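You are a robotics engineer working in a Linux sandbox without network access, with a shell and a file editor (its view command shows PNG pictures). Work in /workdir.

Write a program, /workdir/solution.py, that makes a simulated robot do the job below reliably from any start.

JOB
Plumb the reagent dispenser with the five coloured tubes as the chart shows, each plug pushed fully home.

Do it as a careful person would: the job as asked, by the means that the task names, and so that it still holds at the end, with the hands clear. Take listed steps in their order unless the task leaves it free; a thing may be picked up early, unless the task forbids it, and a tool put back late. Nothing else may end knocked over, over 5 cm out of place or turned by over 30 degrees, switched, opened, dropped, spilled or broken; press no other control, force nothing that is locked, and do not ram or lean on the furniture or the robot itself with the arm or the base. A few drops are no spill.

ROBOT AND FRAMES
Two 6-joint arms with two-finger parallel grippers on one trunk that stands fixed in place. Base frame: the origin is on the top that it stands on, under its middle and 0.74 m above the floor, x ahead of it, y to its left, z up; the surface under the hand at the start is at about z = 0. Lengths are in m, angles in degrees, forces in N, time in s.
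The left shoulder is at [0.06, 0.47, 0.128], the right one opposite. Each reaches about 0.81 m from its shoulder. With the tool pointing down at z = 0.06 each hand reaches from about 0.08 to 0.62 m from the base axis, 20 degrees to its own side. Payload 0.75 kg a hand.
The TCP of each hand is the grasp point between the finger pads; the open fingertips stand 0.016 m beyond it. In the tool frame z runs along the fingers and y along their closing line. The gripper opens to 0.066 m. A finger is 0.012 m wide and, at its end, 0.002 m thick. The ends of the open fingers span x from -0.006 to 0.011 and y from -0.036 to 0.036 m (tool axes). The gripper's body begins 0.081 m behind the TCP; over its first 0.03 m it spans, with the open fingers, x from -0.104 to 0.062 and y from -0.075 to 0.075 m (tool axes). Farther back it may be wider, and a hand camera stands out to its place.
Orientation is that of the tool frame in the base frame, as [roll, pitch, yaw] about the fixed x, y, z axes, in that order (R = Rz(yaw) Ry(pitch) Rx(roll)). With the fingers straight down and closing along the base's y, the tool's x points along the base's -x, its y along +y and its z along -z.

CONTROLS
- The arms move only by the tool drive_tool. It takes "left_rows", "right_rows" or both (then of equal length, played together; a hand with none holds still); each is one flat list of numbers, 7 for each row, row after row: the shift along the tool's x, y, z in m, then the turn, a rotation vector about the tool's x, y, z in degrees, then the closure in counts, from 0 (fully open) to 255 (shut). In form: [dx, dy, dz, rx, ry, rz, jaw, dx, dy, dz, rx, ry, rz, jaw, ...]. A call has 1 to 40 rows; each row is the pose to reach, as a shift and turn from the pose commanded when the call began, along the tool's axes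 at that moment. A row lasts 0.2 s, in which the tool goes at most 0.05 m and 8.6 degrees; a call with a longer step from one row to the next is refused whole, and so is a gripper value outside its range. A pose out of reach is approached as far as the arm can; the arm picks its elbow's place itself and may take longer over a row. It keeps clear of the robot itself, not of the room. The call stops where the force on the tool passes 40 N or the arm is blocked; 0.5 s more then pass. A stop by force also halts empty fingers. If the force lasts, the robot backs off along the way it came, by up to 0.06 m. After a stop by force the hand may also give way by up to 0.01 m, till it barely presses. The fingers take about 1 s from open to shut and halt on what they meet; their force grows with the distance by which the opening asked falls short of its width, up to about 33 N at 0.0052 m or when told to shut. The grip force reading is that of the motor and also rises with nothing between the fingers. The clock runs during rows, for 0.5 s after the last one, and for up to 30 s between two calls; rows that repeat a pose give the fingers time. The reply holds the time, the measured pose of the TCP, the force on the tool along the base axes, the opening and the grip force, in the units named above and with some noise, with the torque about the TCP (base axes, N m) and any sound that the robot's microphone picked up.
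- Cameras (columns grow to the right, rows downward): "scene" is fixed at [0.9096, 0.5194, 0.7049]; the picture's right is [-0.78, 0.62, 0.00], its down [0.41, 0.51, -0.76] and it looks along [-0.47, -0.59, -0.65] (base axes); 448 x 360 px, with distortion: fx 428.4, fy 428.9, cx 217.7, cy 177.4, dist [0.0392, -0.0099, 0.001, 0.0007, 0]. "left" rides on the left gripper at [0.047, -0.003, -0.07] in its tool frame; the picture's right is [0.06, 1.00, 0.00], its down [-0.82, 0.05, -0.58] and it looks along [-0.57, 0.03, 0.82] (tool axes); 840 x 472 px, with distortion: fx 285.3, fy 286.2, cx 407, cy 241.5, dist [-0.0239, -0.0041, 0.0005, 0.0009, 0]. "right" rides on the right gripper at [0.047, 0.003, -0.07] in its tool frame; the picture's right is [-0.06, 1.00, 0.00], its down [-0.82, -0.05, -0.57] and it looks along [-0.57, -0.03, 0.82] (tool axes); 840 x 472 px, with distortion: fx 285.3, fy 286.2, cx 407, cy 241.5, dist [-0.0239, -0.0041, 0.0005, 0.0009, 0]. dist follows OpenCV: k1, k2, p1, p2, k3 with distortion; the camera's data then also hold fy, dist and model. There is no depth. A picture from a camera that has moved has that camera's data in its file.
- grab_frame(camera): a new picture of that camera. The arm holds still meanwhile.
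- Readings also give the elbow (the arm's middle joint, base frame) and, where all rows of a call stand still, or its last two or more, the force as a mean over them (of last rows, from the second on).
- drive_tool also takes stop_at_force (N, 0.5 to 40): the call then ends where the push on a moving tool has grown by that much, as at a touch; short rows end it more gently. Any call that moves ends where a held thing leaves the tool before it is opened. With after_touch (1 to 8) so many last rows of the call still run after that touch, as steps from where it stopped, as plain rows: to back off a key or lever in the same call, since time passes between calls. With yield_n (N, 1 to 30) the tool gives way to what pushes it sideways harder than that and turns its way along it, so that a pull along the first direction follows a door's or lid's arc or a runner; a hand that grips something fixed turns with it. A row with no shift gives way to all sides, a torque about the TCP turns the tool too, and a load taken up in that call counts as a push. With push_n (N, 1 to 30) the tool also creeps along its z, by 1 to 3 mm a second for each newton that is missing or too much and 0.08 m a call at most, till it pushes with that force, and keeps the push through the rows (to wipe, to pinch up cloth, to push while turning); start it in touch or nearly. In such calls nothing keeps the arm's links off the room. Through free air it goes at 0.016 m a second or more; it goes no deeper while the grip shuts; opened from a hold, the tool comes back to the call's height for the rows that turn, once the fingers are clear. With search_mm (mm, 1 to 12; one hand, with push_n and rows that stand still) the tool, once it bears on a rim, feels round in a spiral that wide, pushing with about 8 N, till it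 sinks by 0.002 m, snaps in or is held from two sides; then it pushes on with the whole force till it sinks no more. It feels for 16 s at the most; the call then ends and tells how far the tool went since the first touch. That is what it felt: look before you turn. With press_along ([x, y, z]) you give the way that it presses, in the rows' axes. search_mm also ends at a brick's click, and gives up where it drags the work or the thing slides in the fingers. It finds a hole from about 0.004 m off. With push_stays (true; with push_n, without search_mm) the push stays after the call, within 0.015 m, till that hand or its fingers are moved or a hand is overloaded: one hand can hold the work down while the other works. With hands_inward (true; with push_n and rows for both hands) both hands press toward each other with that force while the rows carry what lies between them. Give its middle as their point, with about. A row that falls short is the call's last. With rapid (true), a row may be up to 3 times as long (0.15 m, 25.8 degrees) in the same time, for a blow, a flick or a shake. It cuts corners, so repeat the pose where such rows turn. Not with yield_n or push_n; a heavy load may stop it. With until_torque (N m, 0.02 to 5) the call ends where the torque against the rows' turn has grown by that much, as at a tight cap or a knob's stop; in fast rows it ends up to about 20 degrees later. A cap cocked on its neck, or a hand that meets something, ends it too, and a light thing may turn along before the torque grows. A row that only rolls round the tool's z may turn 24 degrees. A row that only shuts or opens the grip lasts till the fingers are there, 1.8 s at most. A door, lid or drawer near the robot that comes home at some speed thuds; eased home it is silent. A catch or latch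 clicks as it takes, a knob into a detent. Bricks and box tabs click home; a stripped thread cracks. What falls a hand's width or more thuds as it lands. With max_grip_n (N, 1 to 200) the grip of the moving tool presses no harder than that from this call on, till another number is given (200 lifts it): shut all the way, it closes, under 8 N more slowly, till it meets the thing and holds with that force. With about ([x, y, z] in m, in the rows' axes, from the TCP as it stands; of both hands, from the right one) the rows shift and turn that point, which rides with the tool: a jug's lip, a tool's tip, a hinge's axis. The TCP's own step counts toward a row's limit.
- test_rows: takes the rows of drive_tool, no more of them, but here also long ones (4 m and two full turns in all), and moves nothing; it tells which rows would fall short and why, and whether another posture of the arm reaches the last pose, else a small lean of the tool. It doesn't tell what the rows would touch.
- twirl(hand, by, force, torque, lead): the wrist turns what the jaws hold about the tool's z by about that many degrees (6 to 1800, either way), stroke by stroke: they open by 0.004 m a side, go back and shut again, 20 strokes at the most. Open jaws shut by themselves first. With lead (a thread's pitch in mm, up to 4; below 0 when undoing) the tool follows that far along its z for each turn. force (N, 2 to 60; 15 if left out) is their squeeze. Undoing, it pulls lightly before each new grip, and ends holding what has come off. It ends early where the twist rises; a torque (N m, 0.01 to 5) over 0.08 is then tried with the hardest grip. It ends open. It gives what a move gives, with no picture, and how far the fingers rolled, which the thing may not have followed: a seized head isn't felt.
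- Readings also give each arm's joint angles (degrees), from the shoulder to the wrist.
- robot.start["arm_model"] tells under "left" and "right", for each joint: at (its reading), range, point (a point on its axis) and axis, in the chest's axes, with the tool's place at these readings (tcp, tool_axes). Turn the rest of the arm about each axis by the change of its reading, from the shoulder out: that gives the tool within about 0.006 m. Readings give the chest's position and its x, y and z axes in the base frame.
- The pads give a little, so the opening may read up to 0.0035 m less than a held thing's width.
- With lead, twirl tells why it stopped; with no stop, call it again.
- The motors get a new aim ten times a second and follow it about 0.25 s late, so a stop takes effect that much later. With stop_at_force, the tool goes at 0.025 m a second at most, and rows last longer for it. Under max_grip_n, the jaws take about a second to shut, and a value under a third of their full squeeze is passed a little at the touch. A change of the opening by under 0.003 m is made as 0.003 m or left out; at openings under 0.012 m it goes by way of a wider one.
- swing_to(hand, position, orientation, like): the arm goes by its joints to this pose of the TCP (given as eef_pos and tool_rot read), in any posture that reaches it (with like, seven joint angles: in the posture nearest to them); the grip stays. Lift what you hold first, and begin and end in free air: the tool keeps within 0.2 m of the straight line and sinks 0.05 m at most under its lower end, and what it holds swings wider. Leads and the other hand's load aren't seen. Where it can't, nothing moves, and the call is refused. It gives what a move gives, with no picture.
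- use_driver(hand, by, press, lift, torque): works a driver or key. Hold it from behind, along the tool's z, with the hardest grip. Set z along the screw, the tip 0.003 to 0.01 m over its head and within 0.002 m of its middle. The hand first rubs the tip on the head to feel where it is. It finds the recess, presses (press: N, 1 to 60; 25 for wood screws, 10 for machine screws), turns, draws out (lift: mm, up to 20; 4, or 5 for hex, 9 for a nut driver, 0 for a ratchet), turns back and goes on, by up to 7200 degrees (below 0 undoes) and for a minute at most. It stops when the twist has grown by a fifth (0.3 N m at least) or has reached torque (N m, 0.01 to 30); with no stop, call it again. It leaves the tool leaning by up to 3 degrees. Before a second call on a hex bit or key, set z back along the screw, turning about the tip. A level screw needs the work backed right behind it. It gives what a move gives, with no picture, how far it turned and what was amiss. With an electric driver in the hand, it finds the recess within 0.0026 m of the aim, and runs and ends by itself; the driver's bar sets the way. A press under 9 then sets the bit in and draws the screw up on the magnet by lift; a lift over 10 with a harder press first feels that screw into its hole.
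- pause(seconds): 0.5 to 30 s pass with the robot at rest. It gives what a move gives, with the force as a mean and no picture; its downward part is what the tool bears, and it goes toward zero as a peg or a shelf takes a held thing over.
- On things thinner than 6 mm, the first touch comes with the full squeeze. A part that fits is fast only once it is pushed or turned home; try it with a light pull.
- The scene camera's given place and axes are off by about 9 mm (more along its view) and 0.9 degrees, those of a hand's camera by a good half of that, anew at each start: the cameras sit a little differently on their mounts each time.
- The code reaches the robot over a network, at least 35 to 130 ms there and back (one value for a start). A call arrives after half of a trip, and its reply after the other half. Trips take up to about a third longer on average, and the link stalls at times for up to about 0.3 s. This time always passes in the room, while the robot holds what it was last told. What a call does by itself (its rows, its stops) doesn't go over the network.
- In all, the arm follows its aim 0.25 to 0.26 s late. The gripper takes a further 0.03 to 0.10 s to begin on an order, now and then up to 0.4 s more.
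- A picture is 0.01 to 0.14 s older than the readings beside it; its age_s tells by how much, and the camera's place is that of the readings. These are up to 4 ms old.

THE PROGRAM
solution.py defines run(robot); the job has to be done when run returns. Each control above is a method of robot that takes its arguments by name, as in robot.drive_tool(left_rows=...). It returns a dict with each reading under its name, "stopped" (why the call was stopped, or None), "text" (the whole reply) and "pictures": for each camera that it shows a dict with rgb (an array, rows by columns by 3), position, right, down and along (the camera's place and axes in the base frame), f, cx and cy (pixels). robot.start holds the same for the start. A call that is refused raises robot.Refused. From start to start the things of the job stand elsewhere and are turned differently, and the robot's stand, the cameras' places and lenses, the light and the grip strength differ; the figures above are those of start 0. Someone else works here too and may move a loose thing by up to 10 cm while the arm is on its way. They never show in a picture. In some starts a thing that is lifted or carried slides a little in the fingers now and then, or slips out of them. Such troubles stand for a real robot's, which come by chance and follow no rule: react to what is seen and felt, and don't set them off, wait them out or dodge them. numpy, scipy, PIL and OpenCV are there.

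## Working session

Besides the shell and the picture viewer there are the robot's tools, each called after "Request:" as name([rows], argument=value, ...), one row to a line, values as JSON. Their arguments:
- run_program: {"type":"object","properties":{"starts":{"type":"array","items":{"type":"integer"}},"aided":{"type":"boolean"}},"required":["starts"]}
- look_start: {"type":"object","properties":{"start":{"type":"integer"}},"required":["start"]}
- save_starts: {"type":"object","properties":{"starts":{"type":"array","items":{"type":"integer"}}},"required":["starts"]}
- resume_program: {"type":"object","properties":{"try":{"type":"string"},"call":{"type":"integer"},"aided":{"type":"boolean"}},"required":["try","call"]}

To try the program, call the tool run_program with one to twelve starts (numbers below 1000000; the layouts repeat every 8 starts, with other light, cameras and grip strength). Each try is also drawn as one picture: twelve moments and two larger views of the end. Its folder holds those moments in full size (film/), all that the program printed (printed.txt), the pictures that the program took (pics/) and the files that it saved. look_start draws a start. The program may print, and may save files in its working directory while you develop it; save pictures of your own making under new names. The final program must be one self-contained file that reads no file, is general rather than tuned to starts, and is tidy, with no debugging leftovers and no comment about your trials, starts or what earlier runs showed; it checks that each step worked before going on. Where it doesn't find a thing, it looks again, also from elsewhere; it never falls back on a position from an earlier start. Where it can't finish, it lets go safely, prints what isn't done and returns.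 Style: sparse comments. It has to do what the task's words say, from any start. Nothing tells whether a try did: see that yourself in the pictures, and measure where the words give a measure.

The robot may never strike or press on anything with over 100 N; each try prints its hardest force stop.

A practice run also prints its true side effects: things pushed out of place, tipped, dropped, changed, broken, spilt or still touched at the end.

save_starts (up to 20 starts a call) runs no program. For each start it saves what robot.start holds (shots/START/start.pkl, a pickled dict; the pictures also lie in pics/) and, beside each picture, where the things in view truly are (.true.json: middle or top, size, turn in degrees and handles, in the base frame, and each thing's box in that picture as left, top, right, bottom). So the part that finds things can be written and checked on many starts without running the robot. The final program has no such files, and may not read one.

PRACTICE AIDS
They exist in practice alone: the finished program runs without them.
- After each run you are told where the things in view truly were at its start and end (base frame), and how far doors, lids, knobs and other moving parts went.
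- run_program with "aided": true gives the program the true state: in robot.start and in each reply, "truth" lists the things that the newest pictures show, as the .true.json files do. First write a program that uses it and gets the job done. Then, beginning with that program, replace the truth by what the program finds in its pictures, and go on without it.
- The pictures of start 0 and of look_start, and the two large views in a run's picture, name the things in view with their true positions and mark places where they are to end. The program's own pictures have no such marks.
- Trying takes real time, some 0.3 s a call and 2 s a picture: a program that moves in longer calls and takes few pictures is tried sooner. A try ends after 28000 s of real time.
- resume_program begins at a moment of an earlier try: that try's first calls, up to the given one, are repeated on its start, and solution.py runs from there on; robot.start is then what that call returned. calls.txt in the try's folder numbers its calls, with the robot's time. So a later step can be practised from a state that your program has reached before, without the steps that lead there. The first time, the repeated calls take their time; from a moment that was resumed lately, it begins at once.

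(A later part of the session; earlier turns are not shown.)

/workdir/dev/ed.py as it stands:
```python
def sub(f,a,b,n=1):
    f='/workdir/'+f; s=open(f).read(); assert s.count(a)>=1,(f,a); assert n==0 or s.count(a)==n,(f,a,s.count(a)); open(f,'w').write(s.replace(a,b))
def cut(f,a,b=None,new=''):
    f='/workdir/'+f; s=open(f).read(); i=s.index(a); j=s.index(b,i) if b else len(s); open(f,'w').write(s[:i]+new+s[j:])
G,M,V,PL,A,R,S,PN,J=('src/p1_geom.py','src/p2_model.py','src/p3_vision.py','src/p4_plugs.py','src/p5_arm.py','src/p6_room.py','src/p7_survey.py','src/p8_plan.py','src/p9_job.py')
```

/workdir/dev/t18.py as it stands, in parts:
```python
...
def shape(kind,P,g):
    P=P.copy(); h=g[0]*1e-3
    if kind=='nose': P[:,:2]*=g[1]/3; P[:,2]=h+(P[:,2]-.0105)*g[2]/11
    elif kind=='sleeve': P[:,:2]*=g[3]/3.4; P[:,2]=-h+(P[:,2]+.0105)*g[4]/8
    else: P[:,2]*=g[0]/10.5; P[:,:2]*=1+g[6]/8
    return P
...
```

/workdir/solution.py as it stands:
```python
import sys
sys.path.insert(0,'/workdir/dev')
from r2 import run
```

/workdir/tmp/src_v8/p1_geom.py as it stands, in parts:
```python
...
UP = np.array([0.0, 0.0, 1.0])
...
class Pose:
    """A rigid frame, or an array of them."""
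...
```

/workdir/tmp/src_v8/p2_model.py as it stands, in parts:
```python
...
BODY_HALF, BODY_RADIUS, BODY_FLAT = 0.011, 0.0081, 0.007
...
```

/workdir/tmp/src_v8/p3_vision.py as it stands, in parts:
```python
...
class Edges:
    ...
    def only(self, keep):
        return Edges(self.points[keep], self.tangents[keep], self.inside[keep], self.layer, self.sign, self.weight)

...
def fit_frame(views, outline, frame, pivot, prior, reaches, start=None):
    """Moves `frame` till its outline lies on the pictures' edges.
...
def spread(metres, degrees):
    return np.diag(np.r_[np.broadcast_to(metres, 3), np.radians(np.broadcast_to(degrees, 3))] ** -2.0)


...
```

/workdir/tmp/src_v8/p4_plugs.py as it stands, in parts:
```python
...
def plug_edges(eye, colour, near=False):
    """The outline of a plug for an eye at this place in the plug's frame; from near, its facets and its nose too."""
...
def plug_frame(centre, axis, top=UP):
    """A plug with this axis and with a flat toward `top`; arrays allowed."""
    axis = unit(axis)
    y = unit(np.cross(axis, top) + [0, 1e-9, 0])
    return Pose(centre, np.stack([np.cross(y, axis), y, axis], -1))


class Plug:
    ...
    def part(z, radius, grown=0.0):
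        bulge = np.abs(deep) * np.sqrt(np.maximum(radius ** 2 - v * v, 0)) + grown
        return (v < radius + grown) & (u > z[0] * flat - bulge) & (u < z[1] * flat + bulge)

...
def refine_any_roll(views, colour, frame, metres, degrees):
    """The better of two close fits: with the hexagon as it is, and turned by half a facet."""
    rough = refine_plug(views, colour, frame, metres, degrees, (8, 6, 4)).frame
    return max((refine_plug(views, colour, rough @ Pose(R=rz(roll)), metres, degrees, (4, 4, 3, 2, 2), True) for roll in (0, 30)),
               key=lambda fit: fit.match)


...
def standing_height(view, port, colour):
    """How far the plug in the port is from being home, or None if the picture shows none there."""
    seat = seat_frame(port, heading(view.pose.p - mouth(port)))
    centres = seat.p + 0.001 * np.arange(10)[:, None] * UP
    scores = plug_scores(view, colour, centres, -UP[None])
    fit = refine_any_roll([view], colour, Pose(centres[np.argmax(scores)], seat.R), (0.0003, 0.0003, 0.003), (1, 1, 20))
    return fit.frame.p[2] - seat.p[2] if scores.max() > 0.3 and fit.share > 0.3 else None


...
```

```bash
cd /workdir/dev; python - <<'E'
from ed import *
sub(PL,'''    fit = refine_any_roll([view], colour, Pose(centres[np.argmax(scores)], seat.R), (0.0003, 0.0003, 0.003), (1, 1, 20))
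    return fit.frame.p[2] - seat.p[2] if scores.max() > 0.3 and fit.share > 0.3 else None
''','''    fit = refine_any_roll([view], colour, Pose(centres[np.argmax(scores)], seat.R), (0.0003, 0.0003, 0.003), (3, 3, 20))
    # A plug may lean a little in its bore, which shows least in the height of its top.
    top = fit_frame([view], lambda eye: [part.only(part.points[:, 2] < -0.98 * BODY_HALF) for part in plug_edges(eye, colour, True)],
                    plug_frame(fit.frame.p, -UP, fit.frame.R[:, 0]), fit.frame.p, spread((0.0003, 0.0003, 0.003), 0.01), (2, 2, 1.5))
    return top.frame.p[2] - seat.p[2] if scores.max() > 0.3 and fit.share > 0.3 else None
''')
E
grep -h gauged ../runs/03[1-9]*/log.txt ../runs/04*/log.txt | cut -c1-220
```

```text
 gauged 6 {'valve 2': 1.0, 'bottle A': 0.9, 'valve 3': 3.5, 'bottle B': 1.5, 'nozzle': -2.4, 'pump OUT': 0.8, 'pump IN': 1.2, 'valve OUT': 0.8}
 gauged 8 {'valve 2': 0.8, 'bottle A': 0.9, 'nozzle': -1.5, 'pump OUT': 1.0, 'pump IN': 1.1, 'valve OUT': 2.8}
 gauged 9 {'valve 2': 1.0, 'bottle A': 0.9, 'nozzle': 1.4, 'pump OUT': 0.6, 'pump IN': 1.3, 'valve OUT': 2.2}
 gauged 7 {'valve 1': 1.2, 'bottle C': 0.8, 'nozzle': 0.7, 'pump OUT': 0.9, 'valve 2': 1.4, 'bottle A': inf, 'valve OUT': 0.6, 'pump IN': 0.9}
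 gauged 4 {'valve 1': 1.2, 'bottle C': 0.9, 'nozzle': -3.1, 'pump OUT': 0.9, 'valve OUT': None, 'pump IN': None, 'valve 2': 1.1, 'bottle A': 1.0}
 gauged 6 {'valve 1': 1.3, 'bottle C': 0.8, 'nozzle': 1.4, 'pump OUT': 0.6, 'valve OUT': 0.9, 'pump IN': 0.8, 'valve 2': 1.4, 'bottle A': 1.2, 'valve 3': None, 'bottle B': 0.7}
 gauged 2 {'valve 1': None, 'bottle C': 1.3, 'valve 2': None, 'bottle A': 1.4, 'valve 3': None, 'bottle B': 1.6, 'valve OUT': None, 'pump IN': 1.2}
 gauged 2 {'valve 1': None, 'bottle C': 1.3, 'valve 2': None, 'bottle A': 1.5, 'valve 3': None, 'bottle B': 1.5, 'valve OUT': None, 'pump IN': 1.2}
 gauged 4 {'valve 1': None, 'bottle C': 0.7, 'valve 2': None, 'bottle A': 1.5, 'valve 3': None, 'bottle B': 1.4, 'valve OUT': None, 'pump IN': 1.0}
 gauged 4 {'nozzle': 0.9, 'pump OUT': 1.0, 'valve 1': 1.1, 'bottle C': 0.6, 'valve 2': 1.0, 'bottle A': 1.2, 'valve 3': None, 'bottle B': 1.1}
 gauged 5 {'nozzle': 1.5, 'pump OUT': 1.4, 'valve 1': 0.7, 'bottle C': 0.5, 'valve 2': 0.9, 'bottle A': 1.2, 'valve 3': 0.9, 'bottle B': 0.7, 'valve OUT': 0.9, 'pump IN': 0.1}
 gauged 5 {'nozzle': 0.3, 'pump OUT': -0.4, 'valve 1': 0.7, 'bottle C': 1.2, 'valve 2': -0.2, 'bottle A': 0.7, 'pump IN': -0.5, 'valve OUT': -0.2, 'valve 3': 0.8, 'bottle B': 0.7}
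 gauged 8 {'nozzle': 0.2, 'pump OUT': -0.1, 'valve 1': -0.4, 'bottle C': 0.6, 'valve 2': 1.4, 'bottle A': inf, 'valve 3': -0.0, 'bottle B': 0.7, 'valve OUT': -0.4, 'pump IN': -0.1}
 gauged 6 {'nozzle': 0.1, 'pump OUT': 0.1, 'valve 1': 0.2, 'bottle C': 0.8, 'valve 2': 0.2, 'bottle A': 1.0, 'valve 3': 0.1, 'bottle B': 0.7, 'valve OUT': 0.8, 'pump IN': 1.3}
 gauged 6 {'valve 1': 0.2, 'bottle C': 1.0, 'valve 2': 0.8, 'bottle A': 1.1, 'nozzle': 1.1, 'pump OUT': -0.1, 'valve 3': -0.2, 'bottle B': 0.9, 'valve OUT': -0.4, 'pump IN': 0.7}
 gauged 3 {'nozzle': 0.4, 'pump OUT': 0.3, 'valve 1': -0.1, 'bottle C': 0.2, 'valve 2': 0.3, 'bottle A': 0.7, 'pump IN': -0.2, 'valve OUT': -0.4, 'valve 3': -0.2, 'bottle B': 0.8}
 gauged 3 {'nozzle': 0.5, 'pump OUT': 0.3, 'valve 1': 0.2, 'bottle C': 0.8, 'valve 2': 0.5, 'bottle A': -0.1, 'pump IN': 0.5, 'valve OUT': 0.2, 'valve 3': 0.2, 'bottle B': -0.0}
 gauged 8 {'nozzle': 1.4, 'pump OUT': -0.0, 'valve 1': -0.7, 'bottle C': 0.6, 'valve 2': 1.1, 'bottle A': 0.3, 'valve 3': 1.0, 'bottle B': 0.2, 'valve OUT': 1.4, 'pump IN': 0.8}
 gauged 5 {'nozzle': 0.9, 'pump OUT': 0.1, 'valve 1': None, 'bottle C': 0.1, 'valve 2': 0.4, 'bottle A': 0.7, 'valve 3': 1.0, 'bottle B': 0.4, 'pump IN': 0.6, 'valve OUT': 0.1}
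 gauged 3 {'nozzle': 0.9, 'pump OUT': 0.2, 'valve 1': 1.1, 'bottle C': 0.6, 'valve 2': 1.0, 'bottle A': 0.3, 'pump IN': 0.9, 'valve OUT': 1.1, 'valve 3': -0.1, 'bottle B': -0.1}
 gauged 3 {'nozzle': 0.8, 'pump OUT': 0.3, 'valve 1': 0.7, 'bottle C': 0.8, 'valve 2': 0.7, 'bottle A': 0.5, 'pump IN': -0.3, 'valve OUT': 0.5, 'valve 3': 0.1, 'bottle B': -0.0}
```

Request:
resume_program(try="043_start64", call=534, aided=true)

```text
start 64: the program ran to its end; ended at 853 s after 3 calls; force stops 0; side effects: plumb green tube is still touched; picture: runs/045_start64/film.png
truly, at the start (base frame, m): red tube middle [0.557, -0.225, 0.005]; red plug middle [0.486, -0.119, 0.008], turned -143.0 degrees; red plug middle [0.468, -0.147, 0.007], turned 134.0 degrees; yellow tube middle [0.462, 0.119, 0.003]; yellow plug middle [0.506, 0.009, 0.007], turned -62.0 degrees; yellow plug middle [0.471, 0.001, 0.007], turned -86.0 degrees; blue tube middle [0.563, 0.24, 0.003]; blue plug middle [0.581, 0.153, 0.007], turned -86.0 degrees; blue plug middle [0.545, 0.153, 0.007], turned -86.0 degrees; green tube middle [0.56, 0.034, 0.003]; green plug middle [0.587, -0.046, 0.007], turned -82.0 degrees; green plug middle [0.551, -0.049, 0.007], turned -72.0 degrees; orange tube middle [0.555, -0.241, 0.006]; orange plug middle [0.6, -0.163, 0.008], turned 153.0 degrees; orange plug middle [0.566, -0.154, 0.008], turned 158.0 degrees; rinse bottle middle [0.375, -0.157, 0.064], turned 90.0 degrees
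truly, at the end (base frame, m): red tube middle [0.369, -0.161, 0.139]; red plug middle [0.375, -0.036, 0.07], turned -95.0 degrees; red plug middle [0.376, -0.293, 0.129], turned -90.0 degrees; yellow tube middle [0.388, -0.1, 0.193]; yellow plug middle [0.375, -0.225, 0.129], turned -83.0 degrees; yellow plug middle [0.375, 0.0, 0.07], turned 33.0 degrees; blue tube middle [0.382, -0.093, 0.17]; blue plug middle [0.375, -0.073, 0.07], turned -90.0 degrees; blue plug middle [0.375, -0.156, 0.129], turned -38.0 degrees; green tube middle [0.319, 0.063, 0.133]; green plug middle [0.372, 0.036, 0.071], turned 88.0 degrees; green plug middle [0.372, 0.101, 0.083], turned -2.0 degrees; orange tube middle [0.406, 0.18, 0.14]; orange plug middle [0.375, 0.222, 0.116], turned -68.0 degrees; orange plug middle [0.375, 0.142, 0.082], turned -21.0 degrees; tubing chart middle [0.189, 0.147, 0.133], turned 81.0 degrees
{'stopped': None, 'time': 853.1, 'left_eef_pos': [0.3588, 0.44, 0.2602], 'left_tool_rot': [179.8, 10.0, 179.9], 'left_wrist_force': [2.6, -1.1, 0.9], 'left_moment': [0.03, -0.02, 0.01], 'left_width': 0.0267, 'left_finger_force': 0.0, 'left_joint angles': [6.7, -17.4, 0.0, 102.7, -1.3, 84.9, 6.6], 'left_elbow': [0.0269, 0.474, 0.4321], 'right_eef_pos': [0.3401, 0.0435, 0.1464], 'right_tool_rot': [-178.4, 47.3, -154.6], 'right_wrist_force': [11.5, 12.1, -6.3], 'right_moment': [-0.05, -0.18, -0.12], 'right_width': 0.0265, 'right_finger_force': 0.0, 'right_joint angles': [72.4, 27.3, 0.0, 79.3, -47.3, 49.1, 71.9], 'right_elbow': [0.1178, -0.2889, 0.3671], "right joints allow a turn about the tool's z of": [100.0, -240.0], 'chest position': [0.0001, 0.0001, 0.1278], 'chest axes': [[1.0, 0.0, -0.0001], [0.0, 1.0, 0.0], [0.0001, 0.0, 1.0]]}
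time: 853.1
left_eef_pos: [0.3588, 0.44, 0.2602]
left_tool_rot: [179.8, 10.0, 179.9]
left_wrist_force: [2.6, -1.1, 0.9]
left_moment: [0.03, -0.02, 0.01]
left_width: 0.0267
left_finger_force: 0.0
left_joint angles: [6.7, -17.4, 0.0, 102.7, -1.3, 84.9, 6.6]
left_elbow: [0.0269, 0.474, 0.4321]
right_eef_pos: [0.3401, 0.0435, 0.1464]
right_tool_rot: [-178.4, 47.3, -154.6]
right_wrist_force: [11.5, 12.1, -6.3]
right_moment: [-0.05, -0.18, -0.12]
right_width: 0.0265
right_finger_force: 0.0
right_joint angles: [72.4, 27.3, 0.0, 79.3, -47.3, 49.1, 71.9]
right_elbow: [0.1178, -0.2889, 0.3671]
right joints allow a turn about the tool's z of: [100.0, -240.0]
chest position: [0.0001, 0.0001, 0.1278]
chest axes: [[1.0, 0.0, -0.0001], [0.0, 1.0, 0.0], [0.0001, 0.0, 1.0]]
taken
```

```bash
cd /workdir; cat > dev/last3.py <<'E'
import cv2,glob,numpy as np,sys
d=glob.glob(f'/workdir/runs/{sys.argv[1]}*')[0]
fs=sorted(glob.glob(d+'/pics/*.png'))[-3:]
ims=[]
for f in fs:
    im=cv2.imread(f); im=cv2.resize(im,None,fx=2.6,fy=2.6,interpolation=cv2.INTER_CUBIC) if 'scene' in f else im[::-1,::-1]
    ims.append(im)
h=np.vstack(ims[1:]); s=cv2.resize(ims[0],(int(ims[0].shape[1]*h.shape[0]/ims[0].shape[0]),h.shape[0]))
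cv2.imwrite('/workdir/tmp/m.png',np.hstack([s,h]))
E
python dev/last3.py 045
```

```text
(no output)
```

View /workdir/tmp/m.png

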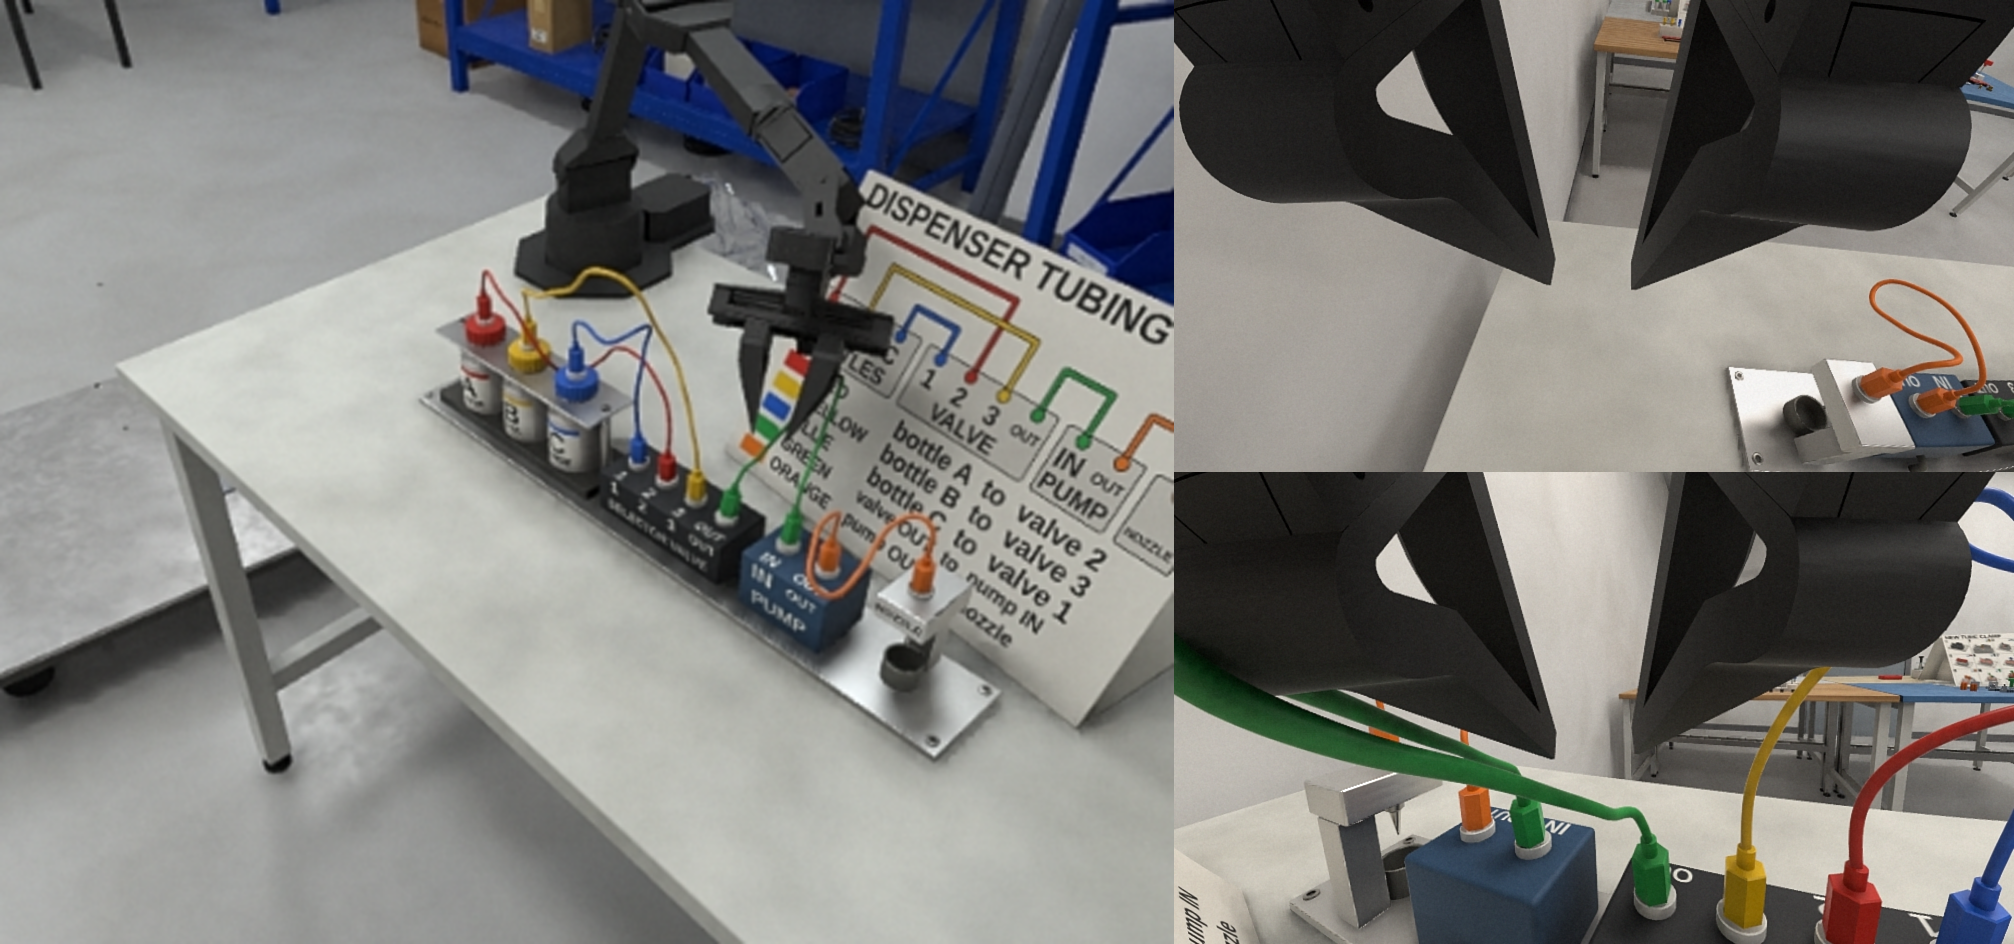

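```bash
cd /workdir/dev; grep -o "<OFF[^>]*\] \[[^>]*>" ../runs/0[34]*/log.txt | cut -c9-120; echo; grep -o "<OFF[^>]*>" ../runs/041_start5[789]/log.txt ../runs/041_start6*/log.txt ../runs/035*/log.txt | cut -c9-100 | head -70; time python k16.py 041 035 | cut -c1-215
```

```text
041_start56/log.txt:<OFF c375 [ 3.2 -1.  -0.9  2.7  0.5 -0.1] [ 0.7  0.6  0.5  0.4 -0.6 -1.9] >
041_start56/log.txt:<OFF c403 [ 1.3 -0.3 -0.1  0.6  0.2  0. ] [-0.2  0.2 -0.   0.  -0.   0.6] >
041_start58/log.txt:<OFF c535 [ 0.  -0.1  0.4 -1.6  0.1  1.8] [-0.2 -0.7  1.4  0.7 -0.  -0.7] >

041_start57/log.txt:<OFF c365 [-0.  -0.8  1.4  0.3 -0.3 -0.5] >
041_start58/log.txt:<OFF c12 [-0.1 -0.8  1.5 -0.  -0.5 -0.1] >
041_start58/log.txt:<OFF c455 [-0.2 -0.8  1.6 -0.3 -0.2  0.7] >
041_start58/log.txt:<OFF c470 [ 0.4 -0.2  1.2 -0.1 -0.8  0.1] >
041_start58/log.txt:<OFF c478 [ 0.1 -0.3  1.3  0.1 -0.7 -0.5] >
041_start58/log.txt:<OFF c484 [-0.1 -0.8  1.9  0.3 -0.5 -0.6] >
041_start58/log.txt:<OFF c488 [ 0.   0.3 -2.1 -0.4  0.6  1.1] >
041_start58/log.txt:<OFF c510 [-0.1  1.5 -1.  -0.4  0.6  0.2] >
041_start58/log.txt:<OFF c515 [ 0.2  1.1 -1.5 -0.6  0.6  0.3] >
041_start58/log.txt:<OFF c535 [ 0.  -0.1  0.4 -1.6  0.1  1.8] [-0.2 -0.7  1.4  0.7 -0.  -0.7
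041_start58/log.txt:<OFF c589 [ 0.3 -0.7  1.5  0.2 -0.7 -0.3] >
041_start58/log.txt:<OFF c610 [ 0.4  1.3 -2.4 -0.2  0.7  0.9] >
041_start60/log.txt:<OFF c115 [ 0.2 -1.   2.8  0.8 -1.4  0.2] >
041_start60/log.txt:<OFF c118 [-0.3  0.2 -1.2  0.   0.3  0. ] >
041_start60/log.txt:<OFF c138 [-0.2  0.8 -1.2 -0.2  0.4  0.4] >
041_start60/log.txt:<OFF c233 [ 0.2 -0.8  1.6  0.3 -1.  -0.4] >
041_start60/log.txt:<OFF c476 [ 0.3 -0.7  1.3 -0.4 -0.6 -0.1] >
041_start62/log.txt:<OFF c299 [ 0.3 -0.4  1.5 -0.3 -1.  -0.3] >
041_start62/log.txt:<OFF c343 [ 0.1 -0.7  1.5  0.5 -0.6 -0.9] >
041_start62/log.txt:<OFF c495 [-0.3 -0.5  1.4  0.2 -0.4 -0.5] >
041_start63/log.txt:<OFF c428 [ 0.1 -0.6  1.6 -0.1 -0.5 -0.6] >
56  78 o cpu0 n1 l  maxpol 126 -0/126 -4/106 -8/102 -10/94 -10/78 -5/57 21/29 rH maxpol 101 -17/101 -26/79 -43/66 -50/52 -29/36 3/48 3/73 | d 22 19 14 11 8 8 11
56 168 b cpu0 n1 r  maxpol 130 -8/130 -9/108 -9/102 -12/90 -15/74 -22/50 -44/26 lH maxpol 100 -5/100 6/76 29/64 44/41 1/28 -20/55 0/78 | d 22 18 14 10 8 8 9
56 257 r cpu3 n1 l  maxpol 125 -5/125 -28/94 -26/52 -68/65 -44/75 -8/65 12/53 rH maxpol 100 -32/100 -51/68 -109/14 -11/37 -65/50 -60/24 0/28 | d 37 28 22 23 21 24 27
56 374 y cpu4 n1 r  maxpol 121 6/121 15/106 62/105 77/98 66/55 55/70 101/96 lH maxpol 106 48/104 58/90 119/12 -50/19 -68/61 -79/58 19/57 | d 35 23 17 22 30 34 23
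57  65 o cpu0 n1 l  maxpol 122 -10/122 -3/103 1/100 8/95 15/85 28/67 62/44 rH maxpol 99 -2/99 -10/77 -31/68 -48/53 -39/41 -12/49 -15/74 | d 23 19 15 11 8 8 11
57 148 b cpu0 n1 r  maxpol 122 8/122 1/102 -10/100 -20/92 -27/74 -37/39 -48/24 lH maxpol 100 4/100 15/76 46/60 51/33 -4/39 7/72 27/84 | d 22 18 13 9 7 7 9
57 235 r cpu0 n1 l  maxpol 118 -2/118 3/106 10/102 17/95 24/85 32/71 37/61 rH maxpol 102 -1/102 -15/85 -52/68 -85/46 -99/20 -34/21 -41/37 | d 38 34 29 25 23 24 27
57 413 g cpu2 n1 r  maxpol 101 50/101 64/64 73/59 55/49 -18/54 -42/50 -37/74 lH maxpol 106 -9/99 -35/96 -34/103 -28/94 -69/88 -65/85 -68/72 | d 18 11 14 18 16 14 9
57 501 y cpu4 n1 r  maxpol 135 -12/135 -24/113 -57/85 -62/97 -73/107 -80/91 -99/90 lH maxpol 106 0/103 -18/102 19/73 42/56 55/57 79/89 78/106 | d 36 34 19 19 21 20 23
58  66 o cpu0 n1 l  maxpol 121 5/121 1/102 -2/99 -4/94 -5/81 -3/61 19/30 rH maxpol 99 -21/99 -30/77 -50/65 -60/52 -44/32 -3/41 -1/69 | d 23 20 15 12 8 8 11
58 177 b cpu1 n1 r  maxpol 128 8/128 11/107 7/100 2/89 -2/73 -10/41 -26/20 lH maxpol 100 6/100 22/76 51/60 68/34 -1/19 -13/59 3/77 | d 22 18 15 11 9 8 9
58 264 r cpu5 n1 l  maxpol 123 3/123 -6/101 -13/96 -21/72 10/63 19/71 18/55 rH maxpol 105 -1/105 -19/92 -56/77 -53/41 -46/5 93/19 -1/32 | d 39 37 31 21 26 31 27
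58 354 y cpu4 n1 r  maxpol 120 -1/120 13/107 23/103 55/100 93/90 99/78 107/102 lH maxpol 107 31/107 41/105 78/74 108/22 -20/37 -19/59 21/61 | d 37 34 23 18 18 21 23
58 534 g cpu4 n1 r  maxpol 125 1/120 3/47 38/58 69/91 99/93 126/100 145/125 lH maxpol 102 -29/102 29/100 3/78 -24/41 4/48 -3/63 31/67 | d 20 14 10 9 10 13 15
59 128 o cpu0 n1 l  maxpol 123 9/123 5/102 2/100 -1/94 -3/81 -2/59 16/27 rH maxpol 103 -21/103 -31/81 -53/69 -65/55 -49/30 4/40 3/71 | d 22 19 15 11 8 8 11
60  73 o cpu0 n1 l  maxpol 125 -7/125 -9/104 -7/98 -4/87 -1/73 2/54 10/28 rH maxpol 99 -5/99 -18/74 -40/59 -54/33 -0/19 24/46 4/73 | d 23 18 14 10 8 8 11
60 162 b cpu0 n1 r  maxpol 121 5/121 9/101 3/92 -4/79 -14/59 -26/37 -45/19 lH maxpol 99 7/99 25/73 59/50 92/19 -67/32 -35/63 -10/77 | d 22 19 14 12 10 9 9
60 248 r cpu3 n1 l  maxpol 122 -7/122 -14/111 -11/100 -16/88 -22/81 0/62 33/60 rH maxpol 101 -24/101 -35/93 -63/80 -71/66 -84/69 -79/59 9/33 | d 38 39 35 30 28 28 27
60 339 y cpu4 n1 r  maxpol 115 -3/115 -4/101 11/92 80/98 112/95 109/101 116/106 lH maxpol 104 31/104 46/92 76/61 -99/34 -72/69 -49/75 -43/73 | d 36 27 15 15 20 23 23
60 429 g cpu4 n1 r  maxpol 102 0/99 37/96 28/101 23/101 39/99 28/59 -57/60 lH maxpol 101 3/101 23/75 61/73 96/55 66/16 -16/55 -37/83 | d 18 19 17 11 10 11 8
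62  80 o cpu0 n1 l  maxpol 120 -8/120 -5/100 -1/97 6/91 13/80 26/63 58/40 rH maxpol 99 -4/99 -14/74 -35/64 -49/47 -31/35 -3/49 -13/74 | d 22 19 15 10 8 8 11
62 162 b cpu1 n1 r  maxpol 120 -4/120 -10/102 -12/98 -17/90 -26/71 -51/45 -76/37 lH maxpol 101 -7/101 -0/79 26/69 37/56 16/55 14/75 28/85 | d 22 19 14 10 7 8 9
62 255 r cpu1 n1 l  maxpol 120 -1/120 3/108 10/102 17/94 23/85 31/71 38/62 rH maxpol 102 -1/102 -16/84 -52/66 -85/43 -99/20 -20/18 -27/35 | d 38 34 29 24 23 24 27
62 352 g cpu4 n1 r  maxpol 125 12/125 -20/110 -3/96 4/90 -1/67 -11/64 -42/73 lH maxpol 92 5/92 6/60 -62/43 -56/52 -42/67 -26/47 -73/74 | d 21 20 17 19 17 18 11
62 443 y cpu4 n1 r  maxpol 129 -1/129 -33/116 -52/106 -50/93 -22/47 46/44 90/77 lH maxpol 101 -2/101 -27/57 45/45 106/9 -28/48 5/85 74/99 | d 36 33 27 27 19 26 23
63  70 o cpu0 n1 l  maxpol 127 4/127 12/107 15/101 22/91 31/79 43/64 67/47 rH maxpol 99 6/99 1/76 -17/64 -25/47 -8/42 0/56 -15/74 | d 22 18 14 10 8 9 11
63 164 b cpu0 n1 r  maxpol 120 9/120 1/102 -7/101 -17/95 -26/81 -45/49 -66/35 lH maxpol 99 3/99 11/77 38/64 45/45 14/44 11/71 26/84 | d 22 18 14 10 8 7 9
63 264 r cpu0 n1 l  maxpol 118 -9/118 -3/106 6/101 14/94 20/85 27/70 33/60 rH maxpol 101 1/101 -12/84 -47/65 -77/43 -83/22 -36/23 -41/38 | d 38 34 29 24 23 24 27
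63 380 g cpu3 n1 r  maxpol 133 -4/133 3/117 30/83 19/100 26/113 20/88 -31/72 lH maxpol 87 -7/87 -29/70 -71/82 -51/38 64/34 19/34 -69/74 | d 20 19 18 22 19 13 9
63 475 y cpu4 n1 r  maxpol 128 1/128 1/88 -49/67 -66/62 -74/72 -89/76 -90/77 lH maxpol 106 9/106 48/91 86/47 62/41 78/55 63/83 76/103 | d 37 30 14 9 12 18 23
41  64 o cpu0 n1 l  maxpol 124 -8/124 -7/106 -0/104 7/98 16/85 33/59 54/41 rH maxpol 100 -5/100 -14/74 -38/60 -49/41 -17/33 -2/60 -15/74 | d 22 19 14 9 7 9 11
41 147 b cpu1 n1 r  maxpol 123 8/123 6/103 -3/101 -11/94 -17/79 -27/45 -45/25 lH maxpol 100 6/100 19/75 51/59 67/34 8/27 5/65 24/82 | d 22 19 15 11 9 8 10
41 293 r cpu5 n1 l  maxpol 125 2/125 3/111 7/105 14/98 24/92 32/82 43/65 rH maxpol 102 2/102 -10/88 -39/71 -65/51 -79/33 -58/22 -41/37 | d 38 35 31 29 29 30 27
41 404 g cpu3 n1 r  maxpol 102 40/99 17/101 -7/85 -44/50 -34/60 -3/97 -32/74 lH maxpol 102 -9/92 -15/67 -64/50 -93/95 -69/84 135/3 -68/73 | d 20 18 12 11 9 12 9
41 534 y cpu7 n1 r  maxpol 109 -4/109 54/86 75/74 65/25 13/16 -69/12 79/64 lH maxpol 107 6/107 51/84 95/35 -62/54 -7/76 18/101 73/100 | d 37 32 22 21 30 33 23
42  66 o cpu0 n1 l  maxpol 121 8/121 7/99 5/93 3/84 4/72 8/55 27/32 rH maxpol 98 5/98 -5/74 -25/63 -37/45 -18/34 7/47 -0/71 | d 23 19 15 10 8 8 11
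42 184 b cpu0 n1 r  maxpol 124 9/124 8/102 2/97 -5/88 -10/74 -19/43 -35/23 lH maxpol 99 4/99 19/75 50/61 74/36 10/15 -13/56 4/75 | d 22 19 15 12 9 8 10
42 263 r cpu3 n1 l  maxpol 127 -4/127 -10/97 -3/82 -0/82 -19/69 11/61 26/63 rH maxpol 102 1/102 8/73 -21/54 -64/45 -90/29 -47/19 0/30 | d 38 25 22 26 33 33 27
42 483 g cpu26 n3 l  maxpol 139 1/139 -36/133 -58/114 -59/76 -49/55 12/53 40/76 rH maxpol 117 -27/106 -39/77 -89/33 107/12 55/42 77/83 111/117 | d 21 21 18 9 13 16 12
43  66 o cpu0 n1 l  maxpol 124 -7/124 -9/103 -6/97 -2/86 1/73 4/55 10/29 rH maxpol 100 -5/100 -18/75 -41/60 -59/35 -6/16 25/44 4/72 | d 23 19 14 10 8 8 11
43 157 b cpu0 n1 r  maxpol 124 7/124 8/102 4/90 -0/76 -7/54 -15/34 -26/20 lH maxpol 99 4/99 18/73 45/49 44/19 -48/39 -30/66 -11/79 | d 22 18 13 10 9 9 10
43 254 r cpu4 n1 l  maxpol 109 1/109 -30/64 -51/61 -42/56 10/60 22/36 -32/47 rH maxpol 102 -8/102 -48/68 -75/38 -105/11 139/6 31/31 0/30 | d 39 38 38 31 21 25 27
43 369 y cpu3 n1 r  maxpol 109 -5/109 -12/29 38/67 48/97 74/85 75/78 94/84 lH maxpol 105 8/105 73/100 85/73 73/6 -95/60 -81/87 -48/72 | d 35 20 24 17 25 30 23
43 525 g cpu11 n2 l  maxpol 120 11/111 -26/58 -35/44 -33/40 -5/75 -7/95 -40/120 rH maxpol 106 20/106 -28/54 -58/31 -42/35 105/10 -149/35 -128/84 | d 19 13 17 17 12 12 9
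44  72 o cpu0 n1 l  maxpol 124 -7/124 -9/102 -6/96 -2/86 2/74 4/56 10/29 rH maxpol 99 -5/99 -20/74 -43/59 -64/34 -8/13 27/42 4/71 | d 22 19 14 10 8 8 11
44 153 b cpu1 n1 r  maxpol 129 3/129 13/109 14/96 12/78 8/57 4/36 -13/19 lH maxpol 100 7/100 26/74 60/45 121/8 -67/31 -28/55 -14/79 | d 22 19 16 15 16 18 10
44 239 r cpu4 n1 l  maxpol 126 2/126 -5/106 -15/88 -36/50 -33/46 -11/58 -22/57 rH maxpol 107 0/105 2/102 -44/65 178/6 14/16 -28/24 10/30 | d 38 32 25 22 26 27 27
44 334 y cpu5 n1 r  maxpol 113 -6/113 5/105 16/99 41/84 69/73 84/77 94/83 lH maxpol 103 4/103 32/88 69/68 112/24 -30/23 12/51 40/67 | d 36 30 23 17 16 20 23
45  69 b cpu0 n1 r  maxpol 126 6/126 9/105 3/98 -4/87 -9/72 -16/41 -28/19 lH maxpol 99 6/99 24/75 57/59 87/31 -34/11 -20/57 1/76 | d 22 19 15 12 9 8 10
45 162 r cpu2 n1 l  maxpol 125 -0/125 -16/104 -18/94 -8/88 -1/77 6/67 6/55 rH maxpol 101 -2/101 -6/65 -35/41 -73/25 -28/4 7/21 -0/31 | d 38 37 36 31 29 29 27
45 240 o cpu0 n1 l  maxpol 120 9/120 4/99 2/94 0/85 -1/72 0/54 9/29 rH maxpol 99 3/99 -12/74 -34/61 -49/39 -14/22 19/44 3/72 | d 23 19 14 10 8 8 11
45 352 y cpu4 n1 r  maxpol 125 -3/125 11/96 27/91 47/74 62/82 64/88 97/88 lH maxpol 91 5/91 40/86 76/49 -128/3 -5/28 36/32 41/66 | d 37 31 24 18 24 34 23
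45 464 g cpu5 n1 r  maxpol 118 -13/118 12/83 32/67 66/95 54/108 36/53 -79/97 lH maxpol 102 1/93 36/74 95/38 13/37 37/61 0/51 -71/102 | d 22 19 15 16 16 9 7
46  94 o cpu0 n1 l  maxpol 124 -12/124 -9/104 -2/102 4/97 13/84 24/65 50/37 rH maxpol 100 -27/100 -32/75 -53/60 -62/43 -23/27 3/48 -12/74 | d 21 19 13 10 8 8 11
46 171 b cpu1 n1 r  maxpol 119 9/119 1/100 -8/99 -17/92 -25/77 -40/46 -58/31 lH maxpol 100 3/100 12/76 41/62 49/42 11/41 10/71 27/84 | d 22 19 14 10 8 8 10
46 546 g cpu15 n3 r  maxpol 113 11/113 -27/72 -33/49 -2/65 -1/72 -24/69 -87/50 lH maxpol 100 10/95 48/47 -28/38 -54/78 -16/79 -48/55 -51/100 | d 21 14 12 11 8 15 11
47  70 o cpu0 n1 l  maxpol 124 3/124 10/106 11/100 13/93 21/79 34/62 64/46 rH maxpol 102 -16/102 -17/81 -35/70 -43/59 -28/49 -11/58 -15/75 | d 23 19 14 11 8 8 11
47 167 b cpu1 n1 r  maxpol 119 9/119 3/99 -6/97 -15/90 -24/72 -38/40 -56/26 lH maxpol 100 3/100 13/75 41/61 51/40 5/42 10/72 27/84 | d 22 19 14 10 7 8 10
47 282 r cpu1 n1 l  maxpol 115 -7/115 -1/104 7/100 16/94 23/86 34/73 41/65 rH maxpol 100 0/100 -11/83 -45/65 -74/43 -82/22 -32/21 -34/36 | d 38 34 29 25 23 24 27
47 390 g cpu2 n1 r  maxpol 125 10/125 -7/109 46/86 67/63 20/56 -40/46 -29/69 lH maxpol 92 8/92 20/73 -28/79 -37/85 -52/79 -38/88 -69/73 | d 21 22 15 16 14 16 9
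47 515 y cpu5 n1 r  maxpol 126 1/126 0/110 8/111 6/100 -6/90 -53/78 -102/94 lH maxpol 108 1/105 -17/90 9/105 57/95 90/95 91/103 77/105 | d 37 35 35 31 27 21 23
real	3m4.280s
user	3m2.542s
sys	0m1.471s
```

```bash
cd /workdir; ls; wc -l src/*.py; cat build.py; cat stub.sh
```

```text
__pycache__
build.py
dev
pics
runs
shots
solution.py
src
start0
stub.sh
tmp
   329 src/p1_geom.py
    44 src/p2_model.py
   410 src/p3_vision.py
   267 src/p4_plugs.py
   226 src/p5_arm.py
   178 src/p6_room.py
   229 src/p7_survey.py
   201 src/p8_plan.py
   614 src/p9_job.py
  2498 total
import glob
s=''.join(open(f).read() for f in sorted(glob.glob('/workdir/src/p*.py')))
open('/workdir/solution.py','w').write(s)
printf "import sys\nsys.path.insert(0,'/workdir/dev')\nfrom ${1:-full} import run\n" > /workdir/solution.py
```

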